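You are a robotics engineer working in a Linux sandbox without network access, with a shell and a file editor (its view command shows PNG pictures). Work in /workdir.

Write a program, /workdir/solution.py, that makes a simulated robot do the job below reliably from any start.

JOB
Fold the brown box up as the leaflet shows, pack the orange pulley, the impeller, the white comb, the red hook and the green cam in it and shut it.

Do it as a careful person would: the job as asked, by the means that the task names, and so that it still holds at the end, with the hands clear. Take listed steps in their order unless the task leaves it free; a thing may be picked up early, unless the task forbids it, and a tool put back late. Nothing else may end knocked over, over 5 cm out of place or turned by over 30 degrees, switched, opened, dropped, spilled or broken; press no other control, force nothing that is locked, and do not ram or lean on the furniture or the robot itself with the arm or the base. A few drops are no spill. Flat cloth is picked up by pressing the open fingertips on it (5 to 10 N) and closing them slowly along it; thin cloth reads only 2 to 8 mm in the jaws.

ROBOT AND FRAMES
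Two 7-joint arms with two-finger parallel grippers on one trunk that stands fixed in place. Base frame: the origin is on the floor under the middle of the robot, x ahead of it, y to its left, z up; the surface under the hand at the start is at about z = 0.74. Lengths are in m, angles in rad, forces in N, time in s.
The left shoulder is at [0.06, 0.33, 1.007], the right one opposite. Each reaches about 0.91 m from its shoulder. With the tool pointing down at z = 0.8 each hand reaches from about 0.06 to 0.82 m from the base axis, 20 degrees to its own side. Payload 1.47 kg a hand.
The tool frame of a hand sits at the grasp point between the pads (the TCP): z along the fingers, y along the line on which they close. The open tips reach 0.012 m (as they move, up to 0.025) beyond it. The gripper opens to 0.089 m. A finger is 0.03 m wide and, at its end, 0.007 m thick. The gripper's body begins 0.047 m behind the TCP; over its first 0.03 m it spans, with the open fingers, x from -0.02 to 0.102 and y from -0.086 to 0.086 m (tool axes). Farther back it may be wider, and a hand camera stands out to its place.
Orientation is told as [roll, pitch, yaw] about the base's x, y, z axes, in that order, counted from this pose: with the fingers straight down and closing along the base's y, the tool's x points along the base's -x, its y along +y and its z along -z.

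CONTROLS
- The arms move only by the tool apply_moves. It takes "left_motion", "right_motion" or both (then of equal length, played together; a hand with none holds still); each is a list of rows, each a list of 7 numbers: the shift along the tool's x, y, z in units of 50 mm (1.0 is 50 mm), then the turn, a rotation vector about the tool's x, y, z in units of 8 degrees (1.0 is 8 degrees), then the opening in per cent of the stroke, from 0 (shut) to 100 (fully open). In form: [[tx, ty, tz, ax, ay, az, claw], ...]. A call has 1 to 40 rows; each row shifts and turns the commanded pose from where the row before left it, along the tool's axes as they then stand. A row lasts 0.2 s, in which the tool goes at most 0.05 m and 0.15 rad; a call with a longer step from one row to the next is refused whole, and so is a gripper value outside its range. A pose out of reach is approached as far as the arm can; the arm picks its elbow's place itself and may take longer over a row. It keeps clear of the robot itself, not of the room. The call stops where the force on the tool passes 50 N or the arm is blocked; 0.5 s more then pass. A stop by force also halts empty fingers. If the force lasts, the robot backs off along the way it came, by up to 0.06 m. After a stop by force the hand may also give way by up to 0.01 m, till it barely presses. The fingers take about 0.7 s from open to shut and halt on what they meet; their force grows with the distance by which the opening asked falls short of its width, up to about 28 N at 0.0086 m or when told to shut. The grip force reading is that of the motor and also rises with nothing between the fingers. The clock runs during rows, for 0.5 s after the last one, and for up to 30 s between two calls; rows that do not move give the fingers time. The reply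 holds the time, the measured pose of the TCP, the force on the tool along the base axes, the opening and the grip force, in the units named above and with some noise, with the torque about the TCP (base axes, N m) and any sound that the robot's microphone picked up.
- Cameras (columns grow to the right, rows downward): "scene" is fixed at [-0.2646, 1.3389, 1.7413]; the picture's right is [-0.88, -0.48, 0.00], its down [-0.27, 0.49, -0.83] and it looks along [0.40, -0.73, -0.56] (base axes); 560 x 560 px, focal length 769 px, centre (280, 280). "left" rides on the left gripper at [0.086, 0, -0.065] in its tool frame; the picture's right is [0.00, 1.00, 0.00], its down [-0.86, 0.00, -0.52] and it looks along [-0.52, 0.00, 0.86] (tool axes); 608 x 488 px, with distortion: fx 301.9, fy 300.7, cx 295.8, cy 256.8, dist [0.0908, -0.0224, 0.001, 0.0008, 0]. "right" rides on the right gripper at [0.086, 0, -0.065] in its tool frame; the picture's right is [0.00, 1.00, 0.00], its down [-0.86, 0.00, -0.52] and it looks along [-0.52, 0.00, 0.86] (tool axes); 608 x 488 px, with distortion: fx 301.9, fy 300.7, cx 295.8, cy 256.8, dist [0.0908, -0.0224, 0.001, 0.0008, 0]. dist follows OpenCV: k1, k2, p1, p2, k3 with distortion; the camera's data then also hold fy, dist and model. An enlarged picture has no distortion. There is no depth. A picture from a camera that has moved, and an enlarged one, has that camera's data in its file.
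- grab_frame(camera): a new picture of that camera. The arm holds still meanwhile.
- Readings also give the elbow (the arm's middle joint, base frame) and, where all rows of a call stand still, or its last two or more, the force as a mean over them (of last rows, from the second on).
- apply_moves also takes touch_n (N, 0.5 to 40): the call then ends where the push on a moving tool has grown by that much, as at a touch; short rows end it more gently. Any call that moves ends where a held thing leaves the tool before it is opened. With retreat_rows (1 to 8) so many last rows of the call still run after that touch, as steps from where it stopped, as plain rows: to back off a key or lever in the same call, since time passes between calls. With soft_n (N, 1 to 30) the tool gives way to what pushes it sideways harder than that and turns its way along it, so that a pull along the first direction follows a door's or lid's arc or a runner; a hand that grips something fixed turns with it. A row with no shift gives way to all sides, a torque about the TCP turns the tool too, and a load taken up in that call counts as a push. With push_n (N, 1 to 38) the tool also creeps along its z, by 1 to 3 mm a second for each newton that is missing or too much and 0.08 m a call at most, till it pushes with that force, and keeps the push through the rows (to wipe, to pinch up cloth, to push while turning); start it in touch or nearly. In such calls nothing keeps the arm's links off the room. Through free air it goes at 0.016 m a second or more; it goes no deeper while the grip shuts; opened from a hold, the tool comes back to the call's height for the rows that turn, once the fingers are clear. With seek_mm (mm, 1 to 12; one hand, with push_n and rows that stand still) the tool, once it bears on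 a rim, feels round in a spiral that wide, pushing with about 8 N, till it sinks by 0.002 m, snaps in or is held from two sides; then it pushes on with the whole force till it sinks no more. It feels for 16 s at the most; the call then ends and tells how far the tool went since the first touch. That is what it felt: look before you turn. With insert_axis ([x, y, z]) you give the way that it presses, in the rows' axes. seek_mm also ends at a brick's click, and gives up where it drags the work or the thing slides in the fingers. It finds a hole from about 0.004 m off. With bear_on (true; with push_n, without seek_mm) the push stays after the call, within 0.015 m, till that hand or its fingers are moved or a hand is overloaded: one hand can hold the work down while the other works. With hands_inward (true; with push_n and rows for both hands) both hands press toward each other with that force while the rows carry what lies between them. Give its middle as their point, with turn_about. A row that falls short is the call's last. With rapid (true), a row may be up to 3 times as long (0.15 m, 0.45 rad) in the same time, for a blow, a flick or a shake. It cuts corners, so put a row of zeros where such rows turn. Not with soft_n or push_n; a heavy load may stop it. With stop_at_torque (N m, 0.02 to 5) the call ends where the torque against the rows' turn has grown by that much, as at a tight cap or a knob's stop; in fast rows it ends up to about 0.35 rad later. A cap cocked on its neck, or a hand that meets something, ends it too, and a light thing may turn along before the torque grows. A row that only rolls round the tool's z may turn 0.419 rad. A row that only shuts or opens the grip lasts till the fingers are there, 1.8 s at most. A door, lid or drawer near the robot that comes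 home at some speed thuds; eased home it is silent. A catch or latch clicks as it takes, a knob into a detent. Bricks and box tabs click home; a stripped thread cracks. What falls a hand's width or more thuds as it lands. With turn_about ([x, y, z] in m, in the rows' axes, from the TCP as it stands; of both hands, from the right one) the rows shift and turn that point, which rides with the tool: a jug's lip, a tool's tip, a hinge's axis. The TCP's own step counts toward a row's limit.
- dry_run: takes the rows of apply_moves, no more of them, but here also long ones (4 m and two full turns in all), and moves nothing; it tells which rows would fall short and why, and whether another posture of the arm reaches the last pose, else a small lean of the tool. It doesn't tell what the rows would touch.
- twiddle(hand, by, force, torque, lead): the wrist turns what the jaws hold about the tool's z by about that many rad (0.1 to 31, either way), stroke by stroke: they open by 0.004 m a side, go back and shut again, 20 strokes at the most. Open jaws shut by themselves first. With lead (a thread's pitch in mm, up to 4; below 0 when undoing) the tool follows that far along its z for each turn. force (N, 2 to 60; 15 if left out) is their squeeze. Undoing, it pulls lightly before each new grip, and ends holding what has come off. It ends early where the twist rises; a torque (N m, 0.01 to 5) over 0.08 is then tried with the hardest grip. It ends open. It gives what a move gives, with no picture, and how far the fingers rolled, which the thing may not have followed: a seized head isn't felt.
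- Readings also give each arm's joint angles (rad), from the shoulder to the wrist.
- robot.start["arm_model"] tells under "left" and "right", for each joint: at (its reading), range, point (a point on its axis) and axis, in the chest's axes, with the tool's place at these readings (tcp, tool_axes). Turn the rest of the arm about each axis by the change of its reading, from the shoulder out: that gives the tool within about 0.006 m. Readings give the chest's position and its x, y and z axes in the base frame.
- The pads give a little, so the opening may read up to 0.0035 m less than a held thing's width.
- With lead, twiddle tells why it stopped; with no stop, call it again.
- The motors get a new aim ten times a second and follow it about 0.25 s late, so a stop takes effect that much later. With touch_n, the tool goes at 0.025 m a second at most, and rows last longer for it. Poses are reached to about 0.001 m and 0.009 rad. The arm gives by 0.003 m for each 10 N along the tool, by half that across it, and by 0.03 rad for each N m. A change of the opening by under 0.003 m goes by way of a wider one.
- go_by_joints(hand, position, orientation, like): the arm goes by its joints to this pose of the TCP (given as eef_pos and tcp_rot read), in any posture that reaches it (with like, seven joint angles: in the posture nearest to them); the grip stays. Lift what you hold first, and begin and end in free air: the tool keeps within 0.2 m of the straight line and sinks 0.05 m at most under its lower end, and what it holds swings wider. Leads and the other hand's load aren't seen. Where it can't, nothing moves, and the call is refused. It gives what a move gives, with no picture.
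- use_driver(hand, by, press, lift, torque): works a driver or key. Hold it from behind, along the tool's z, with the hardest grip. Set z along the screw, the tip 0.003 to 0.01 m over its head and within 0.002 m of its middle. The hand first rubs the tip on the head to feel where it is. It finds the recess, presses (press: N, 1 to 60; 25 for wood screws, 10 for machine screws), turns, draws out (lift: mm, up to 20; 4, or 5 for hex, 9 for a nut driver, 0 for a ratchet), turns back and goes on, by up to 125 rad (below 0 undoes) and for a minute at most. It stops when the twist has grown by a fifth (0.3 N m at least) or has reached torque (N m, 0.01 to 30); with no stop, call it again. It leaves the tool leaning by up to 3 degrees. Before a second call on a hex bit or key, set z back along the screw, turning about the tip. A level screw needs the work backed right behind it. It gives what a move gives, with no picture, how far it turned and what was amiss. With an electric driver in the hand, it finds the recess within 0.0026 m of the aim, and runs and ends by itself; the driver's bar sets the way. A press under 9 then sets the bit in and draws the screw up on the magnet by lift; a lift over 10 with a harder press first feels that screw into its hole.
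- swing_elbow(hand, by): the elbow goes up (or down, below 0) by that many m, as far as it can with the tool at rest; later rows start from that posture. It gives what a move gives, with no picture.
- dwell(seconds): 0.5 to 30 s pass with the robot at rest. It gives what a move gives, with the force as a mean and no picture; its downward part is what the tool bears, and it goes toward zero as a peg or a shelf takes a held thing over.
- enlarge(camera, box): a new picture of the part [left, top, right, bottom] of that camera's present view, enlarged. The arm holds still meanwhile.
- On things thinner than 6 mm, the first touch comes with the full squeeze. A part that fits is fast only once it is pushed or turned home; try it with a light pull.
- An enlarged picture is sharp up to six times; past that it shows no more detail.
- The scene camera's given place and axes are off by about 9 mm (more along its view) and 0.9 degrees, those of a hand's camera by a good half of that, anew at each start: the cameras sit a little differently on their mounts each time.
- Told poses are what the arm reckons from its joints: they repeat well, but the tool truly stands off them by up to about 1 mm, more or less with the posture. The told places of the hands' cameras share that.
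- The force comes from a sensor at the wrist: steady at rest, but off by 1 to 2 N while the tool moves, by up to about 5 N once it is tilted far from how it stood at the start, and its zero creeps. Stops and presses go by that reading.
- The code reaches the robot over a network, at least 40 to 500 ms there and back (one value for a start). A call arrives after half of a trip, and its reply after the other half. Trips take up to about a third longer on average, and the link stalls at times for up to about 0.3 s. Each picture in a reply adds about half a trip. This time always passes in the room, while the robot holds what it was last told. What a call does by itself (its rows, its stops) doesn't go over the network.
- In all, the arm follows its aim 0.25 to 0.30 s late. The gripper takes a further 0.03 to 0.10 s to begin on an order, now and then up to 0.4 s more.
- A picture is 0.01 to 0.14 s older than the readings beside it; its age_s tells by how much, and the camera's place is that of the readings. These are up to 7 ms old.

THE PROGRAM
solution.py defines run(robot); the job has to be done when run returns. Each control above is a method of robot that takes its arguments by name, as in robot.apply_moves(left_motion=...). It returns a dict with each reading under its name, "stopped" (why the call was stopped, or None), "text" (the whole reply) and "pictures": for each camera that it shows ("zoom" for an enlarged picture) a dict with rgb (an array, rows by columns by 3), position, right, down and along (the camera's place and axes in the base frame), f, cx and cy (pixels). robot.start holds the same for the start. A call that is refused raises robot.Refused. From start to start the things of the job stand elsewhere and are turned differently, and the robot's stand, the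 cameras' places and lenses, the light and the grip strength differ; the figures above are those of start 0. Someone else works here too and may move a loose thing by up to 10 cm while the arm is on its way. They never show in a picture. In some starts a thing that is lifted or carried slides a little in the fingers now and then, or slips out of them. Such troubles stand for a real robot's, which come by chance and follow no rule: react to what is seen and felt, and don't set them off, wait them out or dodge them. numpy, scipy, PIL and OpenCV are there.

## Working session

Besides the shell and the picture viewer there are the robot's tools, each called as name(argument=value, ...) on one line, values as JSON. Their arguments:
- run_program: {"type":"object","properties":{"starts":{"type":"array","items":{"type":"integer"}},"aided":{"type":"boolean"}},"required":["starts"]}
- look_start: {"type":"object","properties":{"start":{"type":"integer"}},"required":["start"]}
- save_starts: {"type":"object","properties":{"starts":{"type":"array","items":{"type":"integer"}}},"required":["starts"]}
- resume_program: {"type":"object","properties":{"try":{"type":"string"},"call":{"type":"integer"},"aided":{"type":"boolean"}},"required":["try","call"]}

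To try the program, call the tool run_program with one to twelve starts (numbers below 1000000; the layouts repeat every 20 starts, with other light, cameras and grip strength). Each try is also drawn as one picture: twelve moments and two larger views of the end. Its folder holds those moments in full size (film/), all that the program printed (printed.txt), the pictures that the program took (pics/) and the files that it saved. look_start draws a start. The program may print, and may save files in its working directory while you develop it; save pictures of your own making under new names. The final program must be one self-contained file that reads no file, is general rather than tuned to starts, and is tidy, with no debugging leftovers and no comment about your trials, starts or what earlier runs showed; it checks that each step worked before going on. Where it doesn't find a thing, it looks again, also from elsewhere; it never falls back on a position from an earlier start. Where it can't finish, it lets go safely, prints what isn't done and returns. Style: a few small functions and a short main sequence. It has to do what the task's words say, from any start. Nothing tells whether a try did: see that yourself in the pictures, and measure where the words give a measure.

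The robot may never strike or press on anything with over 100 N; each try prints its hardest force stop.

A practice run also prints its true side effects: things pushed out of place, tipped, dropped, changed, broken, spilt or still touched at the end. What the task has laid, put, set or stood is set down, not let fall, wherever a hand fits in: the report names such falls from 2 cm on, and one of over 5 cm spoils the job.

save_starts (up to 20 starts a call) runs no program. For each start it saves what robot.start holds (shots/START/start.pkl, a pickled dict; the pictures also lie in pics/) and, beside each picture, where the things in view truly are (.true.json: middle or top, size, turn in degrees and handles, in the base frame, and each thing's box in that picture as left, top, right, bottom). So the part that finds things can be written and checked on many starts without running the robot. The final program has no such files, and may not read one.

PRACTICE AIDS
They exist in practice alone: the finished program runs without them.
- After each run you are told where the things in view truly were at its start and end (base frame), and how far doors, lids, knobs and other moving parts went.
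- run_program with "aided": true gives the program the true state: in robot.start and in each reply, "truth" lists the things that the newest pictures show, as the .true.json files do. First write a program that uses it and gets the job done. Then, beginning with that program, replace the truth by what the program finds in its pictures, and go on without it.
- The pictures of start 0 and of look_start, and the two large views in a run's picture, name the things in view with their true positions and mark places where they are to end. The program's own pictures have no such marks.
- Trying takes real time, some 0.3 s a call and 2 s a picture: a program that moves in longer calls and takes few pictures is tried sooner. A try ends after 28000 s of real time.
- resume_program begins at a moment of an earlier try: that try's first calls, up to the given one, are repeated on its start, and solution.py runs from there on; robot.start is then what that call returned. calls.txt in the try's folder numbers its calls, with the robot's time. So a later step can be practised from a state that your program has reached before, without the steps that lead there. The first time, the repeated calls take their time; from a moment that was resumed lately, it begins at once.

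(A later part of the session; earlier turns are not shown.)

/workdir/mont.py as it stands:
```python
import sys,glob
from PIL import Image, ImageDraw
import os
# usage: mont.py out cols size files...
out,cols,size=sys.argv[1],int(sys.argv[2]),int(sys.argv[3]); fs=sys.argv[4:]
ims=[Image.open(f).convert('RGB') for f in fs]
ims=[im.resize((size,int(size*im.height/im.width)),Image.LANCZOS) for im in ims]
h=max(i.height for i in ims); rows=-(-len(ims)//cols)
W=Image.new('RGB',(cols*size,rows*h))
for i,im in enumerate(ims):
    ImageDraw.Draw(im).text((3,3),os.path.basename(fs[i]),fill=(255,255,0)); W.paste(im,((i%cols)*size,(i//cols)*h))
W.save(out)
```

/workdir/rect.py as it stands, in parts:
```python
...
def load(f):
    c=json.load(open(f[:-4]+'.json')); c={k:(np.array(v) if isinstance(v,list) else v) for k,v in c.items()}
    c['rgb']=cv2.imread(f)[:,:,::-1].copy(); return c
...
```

View /workdir/pics/a.png

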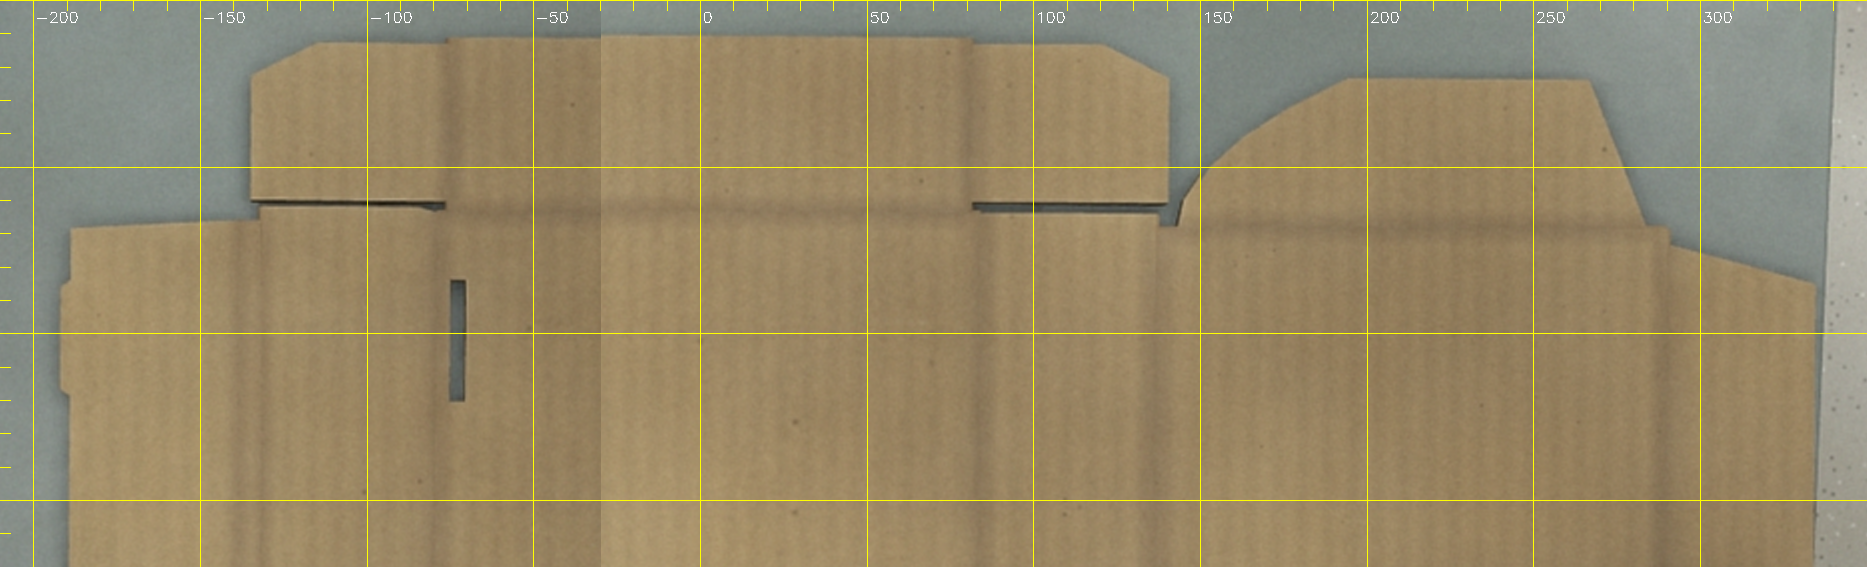

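```bash
cd /workdir
cat > lib.py <<'E'
import numpy as np, json, os
from scipy.spatial.transform import Rotation as Rot
np.set_printoptions(precision=4,suppress=True,linewidth=200)
R0=np.diag([-1.,1,-1]); D=np.pi/180
def rot(rpy): return Rot.from_euler('xyz',rpy).as_matrix()@R0
def rpy(R): return Rot.from_matrix(R@R0).as_euler('xyz').tolist()
def Rx(a): return Rot.from_euler('x',a*D).as_matrix()
def Ry(a): return Rot.from_euler('y',a*D).as_matrix()
def Rz(a): return Rot.from_euler('z',a*D).as_matrix()
def tipz(w): return 0.012+np.sqrt(0.055**2-(w/2-0.009)**2)-0.04204
A=lambda *a: np.array(a,float)
class Bot:
    def __init__(s,robot):
        s.r=robot; s.last=None; s.take(robot.start); s.cmd={}
        for h in('left','right'): s.sync(h)
        s.w={h:s.last[h+'_width'] for h in('left','right')}
        s.T={}; s.truth(robot.start)
    def take(s,r):
        if 'left_eef_pos' in r: s.last=r
        return r
    def pose(s,h): return np.array(s.last[h+'_eef_pos']),rot(s.last[h+'_tcp_rot'])
    def sync(s,h): s.cmd[h]=s.pose(h)
    def truth(s,r):
        T={t['name']:t for t in r.get('truth',[])}; s.T.update(T)
        if 'brown box' in T:
            b=T['brown box']; s.c=A(b['centre'][0],b['centre'][1],0.74); s.B=Rz(b['yaw'])
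        return T
    def W(s,p): return s.c+s.B@np.array(p)/1000
    def L(s,p): return s.B.T@(np.array(p)-s.c)*1000
    def at(s,p,R,w=0,off=(0,0,0)):
        """pose with the tool point off (mm from the middle of the tips) at box point p (mm); w mm"""
        R=s.B@R; w=w/1000
        return s.W(p)-R@(np.array(off)/1000+A(0,0,tipz(w))),R,w
    def rows(s,h,way,step,turn):
        p,R=s.cmd[h]; w0=s.w[h]; out=[]
        for q,Q,w in way:
            rv=Rot.from_matrix(R.T@Q).as_rotvec()
            out.append((p,R,w0,q,rv,w,max(1,int(np.ceil(max(np.linalg.norm(q-p)/step,np.linalg.norm(rv)/turn)-1e-6)))))
            p,R,w0=q,Q,w
        return out
    def move(s,left=None,right=None,step=0.04,turn=0.14,hold=0,tag=None,**kw):
        ways={h:s.rows(h,w,step,turn) for h,w in(('left',left),('right',right)) if w}
        ns=np.max([[x[-1] for x in w] for w in ways.values()],0); rows={}; ends={}
        for h,way in ways.items():
            rows[h]=[]; ends[h]=[]
            for (p,R,w0,q,rv,w,_),n in zip(way,ns):
                for i in range(n):
                    Ri=R@Rot.from_rotvec(rv*i/n).as_matrix(); wi=w0+(w-w0)*(i+1)/n
                    rows[h].append([*(Ri.T@(q-p)/n/0.05),*(rv/n/(8*D)),float(np.clip(wi/0.0889*100,0,100))])
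                    ends[h].append((p+(q-p)*(i+1)/n,R@Rot.from_rotvec(rv*(i+1)/n).as_matrix(),wi))
            rows[h]+=[[0]*6+[rows[h][-1][-1]]]*hold; ends[h]+=[ends[h][-1]]*hold
        N=len(rows[h])
        for i in range(0,N,40):
            r=s.take(s.r.apply_moves(**{h+'_motion':[[float(x) for x in y] for y in v[i:i+40]] for h,v in rows.items()},**kw))
            for h in rows:
                e=ends[h][min(N,i+40)-1]; s.cmd[h]=e[:2]; s.w[h]=e[2]
                if r['stopped'] or 'push_n' in kw or 'soft_n' in kw: s.sync(h)
            if r['stopped']: break
        if tag or r['stopped']: s.show(tag or '',list(rows))
        return r
    def show(s,tag,hs=('left','right')):
        r=s.last; o=f"[{r['t']}] {tag}"
        for h in hs:
            p,R=s.pose(h); w=r[h+'_width']
            o+=f" {h[0].upper()} tip{s.L(p+R[:,2]*tipz(w)).round(1)} err{(s.B.T@(p-s.cmd[h][0])*1000).round(1)} F{(s.B.T@r.get(h+'_mean force',r[h+'_wrist_force'])).round(1)} w{w*1000:.1f}"
        extra=[l for l in r['text'].split('\n') if not l.startswith(('left_','right_','chest','t:','left joints','right joints'))]
        print(o,r['stopped'] or '',*extra)
    def goto(s,h,pose,like=None):
        kw={'like':like} if like is not None else {}
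        r=s.take(s.r.go_by_joints(hand=h,position=pose[0].tolist(),orientation=rpy(pose[1]),**kw)); s.sync(h)
        s.move(**{h:[pose]}); return r
    def look(s,tag='',cam='scene',half=0.2,mid=(0,0,20)):
        if cam=='scene':
            c=s.scene; d=s.W(mid)-c['position']; z=d@c['along']; x=c['f']*(d@c['right'])/z+c['cx']; y=c['f']*(d@c['down'])/z+c['cy']; k=c['f']*half/z
            r=s.r.enlarge(camera='scene',box=[int(max(0,x-k)),int(max(0,y-k)),int(min(560,x+k)),int(min(560,y+k))])
        else: r=s.take(s.r.grab_frame(camera=cam))
        T={t['name']:t for t in r.get('truth',[])}; s.T.update(T); b=T.get('brown box')
        print('  look',tag,(s.L(b['centre']).round(0),b['yaw'],b['tilt']) if b else '',{n[10:]:t['now'] for n,t in T.items() if 'now' in t and abs(t['now'])>0.4})
        return r
def start(robot,src=None):
    b=Bot(robot)
    if 'scene' in robot.start['pictures']: b.scene=robot.start['pictures']['scene']
    if src is not None:
        import pickle; b.scene=pickle.load(open(f'/workdir/shots/{src}/start.pkl','rb'))['pictures']['scene']
        b.truth({'truth':json.load(open(f'/workdir/shots/{src}/pics/000_scene.true.json'))['things']})
    return b
E
cat > solution.py <<'E'
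import sys; sys.path.insert(0,'/workdir')
from lib import *
def run(robot):
    b=start(robot)
    RL=R0.copy()   # closes along v
    b.move(left=[b.at((-150,0,100),RL,88.9)],hold=3,tag='over')
    b.look(half=0.1,mid=(-150,0,150))
    b.move(left=[b.at((-150,0,100),RL,0)],hold=3,tag='shut')
    b.look(half=0.1,mid=(-150,0,150))
    b.move(left=[b.at((-160,0,10),RL,0)],hold=3,tag='low')
    b.move(left=[b.at((-160,0,-10),RL,0)],step=0.001,touch_n=3,tag='table')
    b.move(left=[(*b.cmd['left'],0)],hold=3,tag='table')
    b.look(half=0.06,mid=(-150,0,40))
    b.move(left=[b.at((-160,0,15),RL,0),b.at((-50,0,15),RL,0)],hold=3,tag='low')
    b.move(left=[b.at((-50,0,-10),RL,0)],step=0.001,touch_n=3,tag='card')
    b.move(left=[(*b.cmd['left'],0)],hold=3,tag='card')
    b.move(left=[b.at((-50,0,200),RL,0)],hold=3,tag='up')
    RL=Rz(90)@R0
    b.goto('left',b.at((0,50,150),Rx(-30)@RL,0)); b.show('L')
    print(b.last['left_joint angles'])
    RR=Rx(35)@Rz(-90)@R0
    b.look(half=0.1,mid=(0,50,200))
    b.move(left=[b.at((0,50,150),Rx(-30)@RL,88.9)],hold=3,tag='open')
    b.look(half=0.1,mid=(0,50,200))
E
```

```text
(no output)
```

run_program(starts=[2], aided=true)

```text
start 2: the program ran to its end; ended at 24 s after 17 calls; force stops 0; side effects: none; picture: runs/004_start2/film.png
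truly, at the start (base frame, m): brown box middle [0.393, 0.109, 0.741], turned -2.0 degrees; orange pulley middle [0.243, -0.071, 0.748], turned 82.0 degrees; brown box inside top [0.393, 0.111, 0.743], turned -2.0 degrees; impeller middle [0.341, -0.149, 0.748], turned -36.0 degrees; white comb middle [0.573, -0.081, 0.748], turned 126.0 degrees; red hook middle [0.26, -0.201, 0.748], turned 37.0 degrees; green cam middle [0.546, -0.144, 0.748], turned -4.0 degrees; brown box right side middle [0.506, 0.106, 0.741], turned to -0.0 degrees (shut 90.0, open 0.0); brown box right front ear middle [0.503, -0.001, 0.741], turned to -0.0 degrees (shut 90.0, open 0.0); brown box front wall middle [0.39, 0.001, 0.741], turned to -0.0 degrees (shut 90.0, open 0.0); brown box right back ear middle [0.509, 0.214, 0.741], turned to 0.0 degrees (shut 90.0, open 0.0); brown box back wall middle [0.396, 0.218, 0.741], turned to -0.0 degrees (shut 90.0, open 0.0); brown box wall top middle [0.389, -0.029, 0.741], turned to -0.0 degrees (shut 90.0, open 0.0); brown box inner wall middle [0.388, -0.058, 0.741], turned to -0.0 degrees (shut 90.0, open 0.0); brown box left side middle [0.28, 0.113, 0.741], turned to -0.0 degrees (shut 90.0, open 0.0); brown box left front ear middle [0.277, 0.005, 0.741], turned to -0.0 degrees (shut 90.0, open 0.0)
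truly, at the end (base frame, m): brown box middle [0.393, 0.109, 0.741], turned -2.0 degrees; orange pulley middle [0.243, -0.071, 0.748], turned 82.0 degrees; brown box inside top [0.393, 0.111, 0.743], turned -2.0 degrees; impeller middle [0.341, -0.149, 0.748], turned -36.0 degrees; white comb middle [0.573, -0.081, 0.748], turned 126.0 degrees; red hook middle [0.26, -0.201, 0.748], turned 37.0 degrees; green cam middle [0.546, -0.144, 0.748], turned -4.0 degrees; brown box back wall middle [0.396, 0.218, 0.741], turned to 0.0 degrees (shut 90.0, open 0.0); brown box left back ear middle [0.283, 0.22, 0.742], turned to 0.0 degrees (shut 90.0, open 0.0); brown box right back ear middle [0.509, 0.214, 0.742], turned to 0.0 degrees (shut 90.0, open 0.0); brown box left side middle [0.28, 0.113, 0.742], turned to 0.0 degrees (shut 90.0, open 0.0); brown box right side middle [0.506, 0.106, 0.741], turned to 0.0 degrees (shut 90.0, open 0.0); brown box lid middle [0.399, 0.321, 0.741], turned to -0.0 degrees (shut 90.0, open 0.0); brown box front wall middle [0.39, 0.001, 0.741], turned to -0.0 degrees (shut 90.0, open 0.0); brown box left lid wing middle [0.297, 0.327, 0.741], turned to 0.0 degrees (shut 90.0, open 0.0); brown box right lid wing middle [0.502, 0.321, 0.741], turned to -0.0 degrees (shut 90.0, open 0.0)
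truly, parts that move: brown box right side turns from 90 (shut) to 0 (open) degrees: -0 at the start, -0 to -0 on the way, 0 at the end; brown box right front ear turns from 90 (shut) to 0 (open) degrees: -0 at the start, -0 to -0 on the way, -0 at the end; brown box front wall turns from 90 (shut) to 0 (open) degrees: -0 at the start, -0 to -0 on the way, -0 at the end; brown box right back ear turns from 90 (shut) to 0 (open) degrees: 0 at the start, 0 to 0 on the way, 0 at the end; brown box back wall turns from 90 (shut) to 0 (open) degrees: -0 at the start, -0 to -0 on the way, 0 at the end; brown box wall top turns from 90 (shut) to 0 (open) degrees: -0 at the start, -0 to -0 on the way, -0 at the end; brown box inner wall turns from 90 (shut) to 0 (open) degrees: -0 at the start, -0 to -0 on the way, -0 at the end; brown box left side turns from 90 (shut) to 0 (open) degrees: -0 at the start, -0 to -0 on the way, 0 at the end
[2.6] over L tip[-149.7   -0.5  100.2] err[ 0.2 -0.5  0.3] F[-0.4 -0.1 -0.1] w88.7 
  look  (array([0., 0., 1.]), -2.0, 0) {}
[4.2] shut L tip[-149.8   -0.5  100.4] err[ 0.1 -0.5  0.4] F[-0.1  0.   0.2] w0.0 
  look  (array([0., 0., 1.]), -2.0, 0) {}
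[6.1] low L tip[-160.2   -0.4   10.4] err[-0.3 -0.5  0.4] F[ 0.2 -0.3 -0.1] w0.0 
[9.1] table L tip[-160.1   -0.4    0.1] err[0. 0. 0.] F[-0.2 -0.1  0.7] w0.0 stopped in row 12 (left hand): the force on the tool changed by as much as was asked; the commanded pose now lies on the row's line, as far along as the tool got stopped in row 12 (left hand): the force on the tool changed by as much as was asked; the commanded pose now lies on the row's line, as far along as the tool got
[10.5] table L tip[-160.1   -0.5    0.1] err[ 0.  -0.1  0. ] F[-0.1 -0.   0.5] w0.0 
  look  (array([0., 0., 1.]), -2.0, 0) {}
[12.7] low L tip[-49.6   0.5  14.5] err[ 0.4  0.7 -0.5] F[ 0.3  0.1 -0. ] w0.0 
[16.0] card L tip[-49.2  -0.1   3.1] err[0. 0. 0.] F[-0.   0.1  0.5] w0.0 stopped in row 14 (left hand): the force on the tool changed by as much as was asked; the commanded pose now lies on the row's line, as far along as the tool got stopped in row 14 (left hand): the force on the tool changed by as much as was asked; the commanded pose now lies on the row's line, as far along as the tool got
[17.4] card L tip[-49.2  -0.1   3.1] err[0. 0. 0.] F[0.  0.  0.4] w0.0 
[19.6] up L tip[-50.3  -0.5 200.3] err[-0.2 -0.5  0.3] F[-0.1  0.2  0.4] w0.0 
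[22.0] L L tip[ -0.6  49.4 150.4] err[-0.6 -0.6  0.4] F[0.2 0.1 0.2] w0.0 R tip[  21.5 -336.7  298.7] err[ 0.  -0.1  0. ] F[-0.3 -0.2  0.1] w88.7 
[0.072, -0.311, 0.119, 2.592, 0.724, 0.913, -1.892]
  look  (array([0., 0., 1.]), -2.0, 0) {}
[23.6] open L tip[ -0.5  50.1 150.1] err[-0.5  0.1  0.2] F[ 0.1 -0.1 -0. ] w88.7 
  look  (array([0., 0., 1.]), -2.0, 0) {}
```

```bash
cd /workdir; python3 mont.py pics/a.png 3 560 $(ls runs/004_start2/pics/*_zoom.png)
```

```text
(no output)
```

View /workdir/pics/a.png

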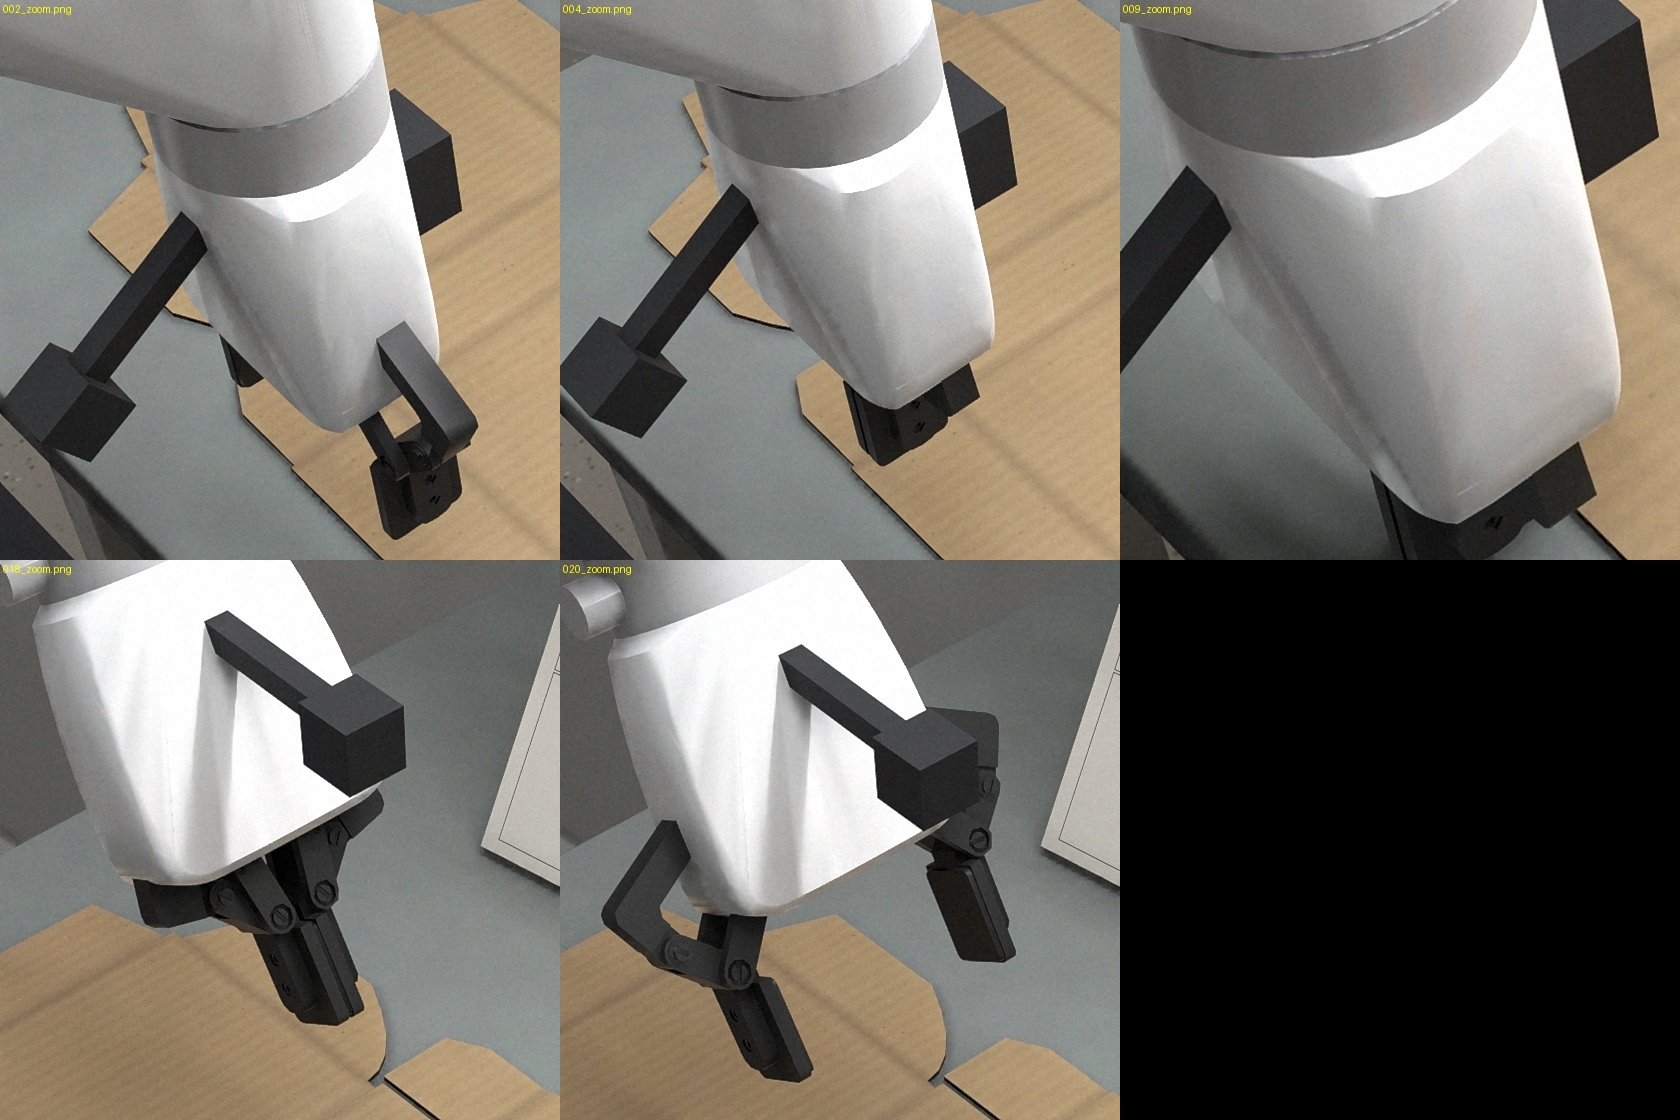

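```bash
cd /workdir; sed -i "s/print(o,r\['stopped'\] or '',\*extra)/print(o,*[e[:110] for e in extra])/" lib.py
cat > solution.py <<'E'
import sys; sys.path.insert(0,'/workdir')
from lib import *
def run(robot):
    b=start(robot)
    RL=Ry(-4)@Rz(-90)@R0   # tool y -> +u ; camera at +v
    RR=Rx(30)@R0
    b.move(left=[b.at((-100,100,150),R0,88.9)])
    b.goto('left',b.at((-100,40,80),RL,88.9)); print(b.last['left_joint angles'])
    off=(0,-44.45,0)
    b.move(right=[b.at((65,-60,100),RR,0),b.at((65,-60,10),RR,0)],hold=2,tag='R over')
    b.move(right=[b.at((65,-60,0),RR,0)],step=0.002,touch_n=3,tag='R touch')
    b.move(right=[(*b.cmd['right'],0)],hold=8,push_n=15,bear_on=True,tag='R push')
    b.move(left=[b.at((-146,40,30),RL,88.9,off),b.at((-146,40,6),RL,88.9,off)],hold=2,tag='L over')
    b.move(left=[b.at((-146,40,-3),RL,88.9,off)],step=0.001,touch_n=2,tag='L table')
    p,R=b.cmd['left']; z0=b.L(p+R@A(0,-0.04445,tipz(0.0889)))[2]; print('z0',z0)
    z0+=0.6
    for u in (-142,-141,-140,-139,-138,-137.5):
        b.move(left=[b.at((u,40,z0),RL,88.9,off)],hold=3,tag=f'u{u}')
    b.look()
    for a in (3,6,10,15,20,25,30,35):
        b.move(left=[b.at((-86.5-53*np.cos(a*D)+2.0,40,z0+53*np.sin(a*D)),RL,88.9,off)],step=0.002,hold=3,tag=f'a{a}')
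        if a in(6,15,25,35): b.look()
    b.move(left=[b.at((-150,40,32),RL,88.9,off)],step=0.005,hold=3,tag=f'off')
    b.look(); b.show('end')
E
```

```text
(no output)
```

run_program(starts=[2], aided=true)

```text
start 2: the program ran to its end; ended at 45 s after 29 calls; force stops 0; side effects: order box is still touched; picture: runs/005_start2/film.png
truly, at the start (base frame, m): brown box middle [0.393, 0.109, 0.741], turned -2.0 degrees; orange pulley middle [0.243, -0.071, 0.748], turned 82.0 degrees; brown box inside top [0.393, 0.111, 0.743], turned -2.0 degrees; impeller middle [0.341, -0.149, 0.748], turned -36.0 degrees; white comb middle [0.573, -0.081, 0.748], turned 126.0 degrees; red hook middle [0.26, -0.201, 0.748], turned 37.0 degrees; green cam middle [0.546, -0.144, 0.748], turned -4.0 degrees; brown box right side middle [0.506, 0.106, 0.741], turned to -0.0 degrees (shut 90.0, open 0.0); brown box right front ear middle [0.503, -0.001, 0.741], turned to -0.0 degrees (shut 90.0, open 0.0); brown box front wall middle [0.39, 0.001, 0.741], turned to -0.0 degrees (shut 90.0, open 0.0); brown box right back ear middle [0.509, 0.214, 0.741], turned to 0.0 degrees (shut 90.0, open 0.0); brown box back wall middle [0.396, 0.218, 0.741], turned to -0.0 degrees (shut 90.0, open 0.0); brown box wall top middle [0.389, -0.029, 0.741], turned to -0.0 degrees (shut 90.0, open 0.0); brown box inner wall middle [0.388, -0.058, 0.741], turned to -0.0 degrees (shut 90.0, open 0.0); brown box left side middle [0.28, 0.113, 0.741], turned to -0.0 degrees (shut 90.0, open 0.0); brown box left front ear middle [0.277, 0.005, 0.741], turned to -0.0 degrees (shut 90.0, open 0.0)
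truly, at the end (base frame, m): brown box middle [0.396, 0.114, 0.741], turned -1.0 degrees; orange pulley middle [0.243, -0.071, 0.748], turned 82.0 degrees; brown box inside top [0.396, 0.115, 0.743], turned -1.0 degrees; impeller middle [0.341, -0.149, 0.748], turned -36.0 degrees; white comb middle [0.573, -0.081, 0.748], turned 126.0 degrees; red hook middle [0.26, -0.201, 0.748], turned 37.0 degrees; green cam middle [0.546, -0.144, 0.748], turned -4.0 degrees; brown box left side middle [0.283, 0.116, 0.742], turned to 1.0 degrees (shut 90.0, open 0.0); brown box right front ear middle [0.506, 0.004, 0.742], turned to 0.0 degrees (shut 90.0, open 0.0); brown box front wall middle [0.393, 0.005, 0.741], turned to 0.0 degrees (shut 90.0, open 0.0); brown box left back ear middle [0.285, 0.224, 0.742], turned to 0.0 degrees (shut 90.0, open 0.0); brown box right side middle [0.509, 0.111, 0.741], turned to 0.0 degrees (shut 90.0, open 0.0); brown box wall top middle [0.393, -0.024, 0.742], turned to -0.0 degrees (shut 90.0, open 0.0); brown box inner wall middle [0.392, -0.054, 0.742], turned to -0.0 degrees (shut 90.0, open 0.0); brown box back wall middle [0.398, 0.222, 0.742], turned to 0.0 degrees (shut 90.0, open 0.0); brown box left front ear middle [0.28, 0.009, 0.742], turned to 0.0 degrees (shut 90.0, open 0.0)
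truly, parts that move: brown box right side turns from 90 (shut) to 0 (open) degrees: -0 at the start, -0 to -0 on the way, 0 at the end; brown box right front ear turns from 90 (shut) to 0 (open) degrees: -0 at the start, -0 to -0 on the way, 0 at the end; brown box front wall turns from 90 (shut) to 0 (open) degrees: -0 at the start, -0 to -0 on the way, 0 at the end; brown box right back ear turns from 90 (shut) to 0 (open) degrees: 0 at the start, 0 to 0 on the way, 0 at the end; brown box back wall turns from 90 (shut) to 0 (open) degrees: -0 at the start, -0 to -0 on the way, 0 at the end; brown box wall top turns from 90 (shut) to 0 (open) degrees: -0 at the start, -0 to -0 on the way, -0 at the end; brown box inner wall turns from 90 (shut) to 0 (open) degrees: -0 at the start, -0 to -0 on the way, -0 at the end; brown box left side turns from 90 (shut) to 0 (open) degrees: -0 at the start, -0 to 1 on the way, 1 at the end
[-0.257, -0.705, 1.054, 2.836, 0.806, 0.82, 1.628]
[11.8] R over R tip[ 64.1 -60.6   9.5] err[-0.8 -0.5 -0.5] F[-0.1  0.1 -0.3] w0.0
[13.5] R touch R tip[ 64.2 -60.2   4.2] err[0. 0. 0.] F[0.1 0.1 1. ] w0.0 stopped in row 5 (right hand): the force on the tool changed by as much as was asked; the commanded pose now l
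[15.9] R push R tip[ 65.9 -56.5   2.6] err[0. 0. 0.] F[-2.8 -4.4 12.7] w0.0
[17.8] L over L tip[-103.    40.3    9.5] err[-1.4  0.3  0.5] F[ 0.4 -0.2 -0.3] w88.7
[20.0] L table L tip[-102.8   40.2    3.6] err[0. 0. 0.] F[0.2 0.  0.1] w88.7 stopped in row 8 (left hand): the force on the tool changed by as much as was asked; the commanded pose now li
z0 0.6963583187905575
[21.4] u-142 L tip[-97.2  40.4   3.7] err[ 0.4  0.4 -0.6] F[-0.1 -0.1  0.1] w88.7
[22.8] u-141 L tip[-96.   40.4   3.7] err[ 0.6  0.4 -0.6] F[-0. -0. -0.] w88.7
[24.2] u-140 L tip[-94.8  40.3   3.9] err[ 0.8  0.3 -0.4] F[-0.1 -0.1 -0. ] w88.7
[25.6] u-139 L tip[-94.8  40.4   3.9] err[-0.2  0.4 -0.4] F[-0.2 -0.1 -0. ] w88.7
[27.0] u-138 L tip[-93.6  40.4   3.8] err[ 0.   0.4 -0.5] F[-0.2 -0.2 -0. ] w88.7
[28.4] u-137.5 L tip[-92.9  40.8   3.9] err[ 0.2  0.8 -0.4] F[-1.5  0.4 -0.1] w88.7
  look  (array([2., 4., 1.]), -1.0, 0) {}
[30.2] a3 L tip[-92.9  40.3   7.1] err[0.2 0.3 0. ] F[-0.2  0.1 -0. ] w88.7
[31.8] a6 L tip[-92.3  40.    9.8] err[ 0.6 -0.  -0. ] F[-0.1  0.1  0. ] w88.7
  look  (array([3., 4., 1.]), -1.0, 0) {'left side': 1.0}
[33.5] a10 L tip[-92.3  40.4  13.7] err[0.  0.4 0.2] F[-0.1  0.1  0. ] w88.7
[35.3] a15 L tip[-91.1  40.2  18.5] err[0.2 0.2 0.5] F[-0.   0.1 -0.1] w88.7
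  look  (array([3., 4., 1.]), -1.0, 0) {'left side': 1.0}
[37.3] a20 L tip[-90.1  39.9  22.4] err[-0.1 -0.1 -0. ] F[-0.1  0.   0.1] w88.7
[39.1] a25 L tip[-87.8  40.1  26.4] err[ 0.4  0.1 -0.3] F[-0.  -0.2  0.1] w88.7
  look  (array([3., 4., 1.]), -1.0, 0) {'left side': 1.0}
[41.1] a30 L tip[-85.7  40.4  30.8] err[0.3 0.4 0. ] F[-0.   0.   0.1] w88.7
[42.9] a35 L tip[-83.6  39.6  34.3] err[-0.  -0.4 -0.4] F[0.1 0.  0.1] w88.7
  look  (array([3., 5., 1.]), -1.0, 0) {'left side': 1.0}
[45.2] off L tip[-105.4   39.9   35. ] err[ 0.2 -0.1  0. ] F[ 0.   0.1 -0.2] w88.7
  look  (array([3., 5., 1.]), -1.0, 0) {'left side': 1.0}
[45.2] end L tip[-105.4   39.9   35. ] err[ 0.2 -0.1  0. ] F[ 0.   0.1 -0.2] w88.7 R tip[ 66.9 -54.6   2.6] err[ 0.8  1.7 -0.1] F[-2.  -3.1 15.5] w0.0
```

```bash
cd /workdir; cat > solution.py <<'E'
import sys; sys.path.insert(0,'/workdir')
from lib import *
def run(robot):
    b=start(robot)
    RL=Ry(-4)@Rz(-90)@R0   # tool y -> +u ; camera at +v
    RR=Rx(30)@R0
    b.move(left=[b.at((-100,100,150),R0,88.9)])
    b.goto('left',b.at((-100,40,80),RL,88.9))
    off=(0,-44.45,0)
    b.move(right=[b.at((65,-60,100),RR,0),b.at((65,-60,10),RR,0)],hold=2,tag='R over')
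    b.move(right=[b.at((65,-60,0),RR,0)],step=0.002,touch_n=3,tag='R touch')
    try:
        b.move(right=[(*b.cmd['right'],0)],hold=8,push_n=20,bear_on=True,insert_axis=(b.cmd['right'][1].T@A(0,0,-1)).tolist(),tag='R push')
    except robot.Refused as e: print('REF',e)
    b.move(left=[b.at((-146,40,30),RL,88.9,off),b.at((-146,40,6),RL,88.9,off)],hold=2,tag='L over')
    z0=1.2
    b.move(left=[b.at((-146,40,z0),RL,88.9,off)],step=0.002,hold=2,tag='L low')
    b.move(left=[b.at((-130,40,z0),RL,88.9,off)],step=0.001,touch_n=3,tag='L edge')
    ax=(b.cmd['left'][1].T@b.B@A(1,0,0)).tolist()
    b.move(left=[(*b.cmd['left'],0.0889)],hold=5,push_n=4,insert_axis=ax,tag='push')
    b.look()
    for a in range(7):
        p,R=b.cmd['left']
        b.move(left=[(p+A(0,0,0.004),R,0.0889)],step=0.001,hold=3,push_n=4,insert_axis=ax,tag=f'a{a}')
        b.look()
    b.move(left=[b.at((-150,40,32),RL,88.9,off)],step=0.005,hold=3,tag=f'off')
    b.look(); b.show('end')
E
```

```text
(no output)
```

run_program(starts=[2], aided=true)

```text
start 2: the program ran to its end; ended at 45 s after 27 calls; force stops 0; side effects: order box is still touched; picture: runs/006_start2/film.png
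truly, at the start (base frame, m): brown box middle [0.393, 0.109, 0.741], turned -2.0 degrees; orange pulley middle [0.243, -0.071, 0.748], turned 82.0 degrees; brown box inside top [0.393, 0.111, 0.743], turned -2.0 degrees; impeller middle [0.341, -0.149, 0.748], turned -36.0 degrees; white comb middle [0.573, -0.081, 0.748], turned 126.0 degrees; red hook middle [0.26, -0.201, 0.748], turned 37.0 degrees; green cam middle [0.546, -0.144, 0.748], turned -4.0 degrees; brown box right side middle [0.506, 0.106, 0.741], turned to -0.0 degrees (shut 90.0, open 0.0); brown box right front ear middle [0.503, -0.001, 0.741], turned to -0.0 degrees (shut 90.0, open 0.0); brown box front wall middle [0.39, 0.001, 0.741], turned to -0.0 degrees (shut 90.0, open 0.0); brown box right back ear middle [0.509, 0.214, 0.741], turned to 0.0 degrees (shut 90.0, open 0.0); brown box back wall middle [0.396, 0.218, 0.741], turned to -0.0 degrees (shut 90.0, open 0.0); brown box wall top middle [0.389, -0.029, 0.741], turned to -0.0 degrees (shut 90.0, open 0.0); brown box inner wall middle [0.388, -0.058, 0.741], turned to -0.0 degrees (shut 90.0, open 0.0); brown box left side middle [0.28, 0.113, 0.741], turned to -0.0 degrees (shut 90.0, open 0.0); brown box left front ear middle [0.277, 0.005, 0.741], turned to -0.0 degrees (shut 90.0, open 0.0)
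truly, at the end (base frame, m): brown box middle [0.395, 0.111, 0.741], turned -1.0 degrees; orange pulley middle [0.243, -0.071, 0.748], turned 82.0 degrees; brown box inside top [0.395, 0.113, 0.743], turned -1.0 degrees; impeller middle [0.341, -0.149, 0.748], turned -36.0 degrees; white comb middle [0.573, -0.081, 0.748], turned 126.0 degrees; red hook middle [0.26, -0.201, 0.748], turned 37.0 degrees; green cam middle [0.546, -0.144, 0.748], turned -4.0 degrees; brown box left side middle [0.282, 0.113, 0.742], turned to -0.0 degrees (shut 90.0, open 0.0); brown box right front ear middle [0.505, 0.001, 0.742], turned to 0.0 degrees (shut 90.0, open 0.0); brown box front wall middle [0.392, 0.003, 0.742], turned to 0.0 degrees (shut 90.0, open 0.0); brown box left back ear middle [0.284, 0.221, 0.742], turned to 0.0 degrees (shut 90.0, open 0.0); brown box right side middle [0.508, 0.108, 0.741], turned to 0.0 degrees (shut 90.0, open 0.0); brown box wall top middle [0.392, -0.027, 0.742], turned to -0.0 degrees (shut 90.0, open 0.0); brown box inner wall middle [0.391, -0.057, 0.742], turned to -0.0 degrees (shut 90.0, open 0.0); brown box back wall middle [0.397, 0.219, 0.742], turned to 0.0 degrees (shut 90.0, open 0.0); brown box left front ear middle [0.279, 0.006, 0.742], turned to 0.1 degrees (shut 90.0, open 0.0)
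truly, parts that move: brown box right side turns from 90 (shut) to 0 (open) degrees: -0 at the start, -0 to -0 on the way, 0 at the end; brown box right front ear turns from 90 (shut) to 0 (open) degrees: -0 at the start, -0 to -0 on the way, 0 at the end; brown box front wall turns from 90 (shut) to 0 (open) degrees: -0 at the start, -0 to -0 on the way, 0 at the end; brown box right back ear turns from 90 (shut) to 0 (open) degrees: 0 at the start, 0 to 0 on the way, 0 at the end; brown box back wall turns from 90 (shut) to 0 (open) degrees: -0 at the start, -0 to -0 on the way, 0 at the end; brown box wall top turns from 90 (shut) to 0 (open) degrees: -0 at the start, -0 to -0 on the way, -0 at the end; brown box inner wall turns from 90 (shut) to 0 (open) degrees: -0 at the start, -0 to -0 on the way, -0 at the end; brown box left side turns from 90 (shut) to 0 (open) degrees: -0 at the start, -0 to -0 on the way, -0 at the end
[11.8] R over R tip[ 64.1 -60.6   9.5] err[-0.8 -0.5 -0.5] F[-0.1  0.1 -0.3] w0.0
[13.5] R touch R tip[ 64.2 -60.2   4.2] err[0. 0. 0.] F[0.1 0.1 1. ] w0.0 stopped in row 5 (right hand): the force on the tool changed by as much as was asked; the commanded pose now l
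[15.9] R push R tip[ 65.  -59.3   2.4] err[0. 0. 0.] F[-4.5 -4.7 17.6] w0.0
[17.8] L over L tip[-102.3   40.5    9.3] err[-0.7  0.5  0.3] F[ 0.4 -0.1 -0.3] w88.7
[19.4] L low L tip[-102.8   40.2    4.5] err[-1.2  0.2  0.3] F[0.3 0.  0.1] w88.7
[22.3] L edge L tip[-93.4  40.1   5.5] err[0. 0. 0.] F[-1.3  0.1  4.7] w89.3 stopped in row 11 (left hand): the force on the tool changed by as much as was asked; the commanded pose now l
[24.1] push L tip[-92.5  40.    5.3] err[0. 0. 0.] F[-3.1  0.6  5.4] w88.7
  look  (array([1., 1., 1.]), -1.0, 0) {}
[26.3] a0 L tip[-84.3  40.5   7.7] err[0. 0. 0.] F[-0.2 -0.1 -0.1] w88.7
  look  (array([1., 1., 1.]), -1.0, 0) {}
[28.5] a1 L tip[-73.   40.2  12.3] err[0. 0. 0.] F[-0.  0. -0.] w88.7
  look  (array([1., 2., 1.]), -1.0, 0) {}
[30.6] a2 L tip[-61.3  40.3  17. ] err[0. 0. 0.] F[-0.1  0.1 -0.1] w88.7
  look  (array([1., 2., 1.]), -1.0, 0) {}
[32.8] a3 L tip[-49.6  40.9  20.6] err[0. 0. 0.] F[ 0.   0.1 -0.2] w88.7
  look  (array([2., 2., 1.]), -1.0, 0) {}
[35.0] a4 L tip[-38.3  40.9  24.8] err[0. 0. 0.] F[ 0.   0.  -0.1] w88.7
  look  (array([2., 2., 1.]), -1.0, 0) {}
[37.1] a5 L tip[-26.3  40.6  28.8] err[0. 0. 0.] F[-0.   0.1 -0. ] w88.7
  look  (array([2., 2., 1.]), -1.0, 0) {}
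[39.3] a6 L tip[-15.   40.8  33.1] err[0. 0. 0.] F[ 0.1 -0.1 -0. ] w88.7
  look  (array([2., 2., 1.]), -1.0, 0) {}
[44.4] off L tip[-106.1   40.4   34. ] err[-0.5  0.4 -1. ] F[-0.   0.1 -0.2] w88.7
  look  (array([2., 2., 1.]), -1.0, 0) {}
[44.4] end L tip[-106.1   40.4   34. ] err[-0.5  0.4 -1. ] F[-0.   0.1 -0.2] w88.7 R tip[ 65.9 -58.3   2.2] err[ 0.9  0.9 -0.2] F[-3.  -3.3 19.4] w0.0
```

```bash
cd /workdir; cat > solution.py <<'E'
import sys; sys.path.insert(0,'/workdir')
from lib import *
def run(robot):
    b=start(robot); b.show=lambda *a:None
    def probe(name,P,R,w=0,off=(0,0,0),z=14):
        b.move(right=[b.at((*P,z+10),R,w,off),b.at((*P,z),R,w,off)],hold=1)
        b.move(right=[b.at((*P,-10),R,w,off)],step=0.001,touch_n=2)
        p,Q=b.cmd['right']; r=b.move(right=[(p,Q,w/1000)],hold=2)
        def zz():
            p,Q=b.pose('right'); return round(b.L(p+Q@(np.array(off)/1000+A(0,0,tipz(w/1000))))[2],2), b.last['right_mean force'][2]
        a=zz(); b.move(right=[(p-A(0,0,0.001),Q,w/1000)],hold=3)
        print(name,a,zz())
        b.move(right=[b.at((*P,z+10),R,w,off)])
    P=(20,-250)
    b.move(right=[b.at((*P,100),R0,0)])
    for a in (0,8,15,25,35,45,55): probe(f'aboutx {a}',P,Rx(a)@R0,z=8)
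    probe(f'aboutx -15',P,Rx(-15)@R0,z=8)
    for a in (8,15,25,35,45,-15): probe(f'abouty {a}',P,Ry(-a)@R0 if 0 else Ry(a)@R0,z=16)
E
```

```text
(no output)
```

run_program(starts=[10], aided=true)

```text
start 10: the program ran to its end; ended at 114 s after 71 calls; force stops 0; side effects: none; picture: runs/007_start10/film.png
truly, at the start (base frame, m): brown box middle [0.4, 0.18, 0.741], turned 1.0 degrees; orange pulley middle [0.331, -0.085, 0.748], turned 23.0 degrees; brown box inside top [0.4, 0.182, 0.743], turned 1.0 degrees; impeller middle [0.444, -0.093, 0.748], turned 101.0 degrees; white comb middle [0.584, 0.038, 0.748], turned -97.0 degrees; red hook middle [0.455, -0.177, 0.748], turned 105.0 degrees; green cam middle [0.368, -0.194, 0.748], turned -44.0 degrees; brown box right side middle [0.513, 0.182, 0.741], turned to -0.0 degrees (shut 90.0, open 0.0); brown box right back ear middle [0.511, 0.29, 0.741], turned to 0.0 degrees (shut 90.0, open 0.0); brown box back wall middle [0.398, 0.288, 0.741], turned to -0.0 degrees (shut 90.0, open 0.0); yellow plug middle [0.434, -0.276, 0.745], turned -90.0 degrees; brown box right front ear middle [0.516, 0.075, 0.741], turned to -0.0 degrees (shut 90.0, open 0.0); brown box right lid wing middle [0.498, 0.397, 0.741], turned to 0.0 degrees (shut 90.0, open 0.0); brown box front wall middle [0.403, 0.072, 0.741], turned to -0.0 degrees (shut 90.0, open 0.0); yellow plug middle [0.434, -0.324, 0.745], turned -90.0 degrees; brown box lid middle [0.396, 0.391, 0.741], turned to 0.0 degrees (shut 90.0, open 0.0)
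truly, at the end (base frame, m): brown box middle [0.4, 0.18, 0.741], turned 1.0 degrees; orange pulley middle [0.331, -0.085, 0.748], turned 23.0 degrees; brown box inside top [0.4, 0.182, 0.743], turned 1.0 degrees; impeller middle [0.454, -0.108, 0.748], turned 112.0 degrees; white comb middle [0.584, 0.038, 0.748], turned -97.0 degrees; red hook middle [0.456, -0.177, 0.748], turned 105.0 degrees; green cam middle [0.368, -0.194, 0.748], turned -44.0 degrees; brown box inner wall middle [0.404, 0.012, 0.741], turned to -0.0 degrees (shut 90.0, open 0.0); brown box wall top middle [0.403, 0.042, 0.741], turned to -0.0 degrees (shut 90.0, open 0.0); brown box front wall middle [0.403, 0.072, 0.741], turned to -0.0 degrees (shut 90.0, open 0.0); brown box right front ear middle [0.516, 0.075, 0.741], turned to -0.0 degrees (shut 90.0, open 0.0); brown box left front ear middle [0.29, 0.07, 0.741], turned to -0.0 degrees (shut 90.0, open 0.0); brown box right side middle [0.513, 0.182, 0.741], turned to -0.0 degrees (shut 90.0, open 0.0); brown box right back ear middle [0.511, 0.29, 0.741], turned to 0.0 degrees (shut 90.0, open 0.0); brown box back wall middle [0.398, 0.288, 0.741], turned to -0.0 degrees (shut 90.0, open 0.0); brown box left side middle [0.287, 0.177, 0.741], turned to -0.0 degrees (shut 90.0, open 0.0)
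truly, parts that move: brown box right side turns from 90 (shut) to 0 (open) degrees: -0 at the start, -0 to -0 on the way, -0 at the end; brown box right back ear turns from 90 (shut) to 0 (open) degrees: 0 at the start, 0 to 0 on the way, 0 at the end; brown box back wall turns from 90 (shut) to 0 (open) degrees: -0 at the start, -0 to -0 on the way, -0 at the end; brown box right front ear turns from 90 (shut) to 0 (open) degrees: -0 at the start, -0 to -0 on the way, -0 at the end; brown box right lid wing turns from 90 (shut) to 0 (open) degrees: 0 at the start, 0 to 0 on the way, 0 at the end; brown box front wall turns from 90 (shut) to 0 (open) degrees: -0 at the start, -0 to -0 on the way, -0 at the end; brown box lid turns from 90 (shut) to 0 (open) degrees: 0 at the start, 0 to 0 on the way, 0 at the end; brown box inner wall turns from 90 (shut) to 0 (open) degrees: -0 at the start, -0 to -0 on the way, -0 at the end
aboutx 0 (np.float64(14.68), 0.11) (np.float64(13.58), 0.18)
aboutx 8 (np.float64(3.51), 0.83) (np.float64(3.2), 2.23)
aboutx 15 (np.float64(1.53), 0.23) (np.float64(1.53), 2.44)
aboutx 25 (np.float64(1.92), -0.3) (np.float64(1.94), 2.41)
aboutx 35 (np.float64(2.66), -0.11) (np.float64(2.66), 2.5)
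aboutx 45 (np.float64(7.14), -0.34) (np.float64(5.7), -0.35)
aboutx 55 (np.float64(9.85), -0.31) (np.float64(9.61), 2.52)
aboutx -15 (np.float64(1.2), 0.91) (np.float64(1.1), 3.36)
abouty 8 (np.float64(2.13), 0.66) (np.float64(2.13), 3.16)
abouty 15 (np.float64(3.88), 0.34) (np.float64(3.86), 2.9)
abouty 25 (np.float64(6.15), 0.67) (np.float64(6.05), 3.08)
abouty 35 (np.float64(8.34), 0.72) (np.float64(8.36), 3.16)
abouty 45 (np.float64(10.37), 0.72) (np.float64(10.39), 3.24)
abouty -15 (np.float64(4.14), 0.48) (np.float64(4.04), 3.25)
```

```bash
cd /workdir; cat > solution.py <<'E'
import sys; sys.path.insert(0,'/workdir')
from lib import *
def run(robot):
    b=start(robot); show=b.show; b.show=lambda *a:None
    RL=Ry(-3)@Rz(-90)@R0   # tool y -> +u ; camera at +v
    RR=Rx(30)@R0
    b.move(left=[b.at((-100,100,150),R0,88.9)])
    b.goto('left',b.at((-100,40,80),RL,88.9))
    b.move(right=[b.at((65,-20,100),RR,0),b.at((65,-20,10),RR,0)],hold=2)
    b.move(right=[b.at((65,-20,0),RR,0)],step=0.002,touch_n=3)
    b.move(right=[(*b.cmd['right'],0)],hold=8,push_n=25,bear_on=True,insert_axis=(b.cmd['right'][1].T@A(0,0,-1)).tolist())
    def trial(name,R,off,dz):
        def st():
            p,Q=b.pose('left'); q=b.L(p+Q@(np.array(off)/1000+A(0,0,tipz(0.0889)))); F=b.B.T@b.last['left_mean force']
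            return f'({q[0]:.1f} {q[2]:.1f}|{F[0]:.1f} {F[2]:.1f})'
        b.move(left=[b.at((-146,20,30),R,88.9,off),b.at((-146,20,4),R,88.9,off)],hold=1)
        b.move(left=[b.at((-146,20,-3),R,88.9,off)],step=0.001,touch_n=2)
        p,Q=b.cmd['left']; z0=b.L(p+Q@(np.array(off)/1000+A(0,0,tipz(0.0889))))[2]
        o=f'{name} z0 {z0:.2f} '; z0+=dz
        b.move(left=[b.at((-141,20,z0),R,88.9,off)],step=0.002,hold=2); o+=st()
        u=-141
        while u<-130 and (b.B.T@b.last['left_mean force'])[0]>-4:
            u+=0.7; b.move(left=[b.at((u,20,z0),R,88.9,off)],hold=2); o+=st()
        print(o); o='  up '
        for a in (1,2,4,6,9,12,16,20):
            b.move(left=[b.at((u+53-53*np.cos(a*D),20,z0+53*np.sin(a*D)),R,88.9,off)],step=0.001,hold=2); o+=st()
        print(o); b.look()
        b.move(left=[b.at((-150,20,25),R,88.9,off)],step=0.005,hold=2); b.look()
    trial('flat',RL,(0,-44.45,0),0.3)
    trial('corner',Ry(-3)@Rx(-25)@Rz(-90)@R0,(15,-44.45,0),0.3)
E
```

```text
(no output)
```

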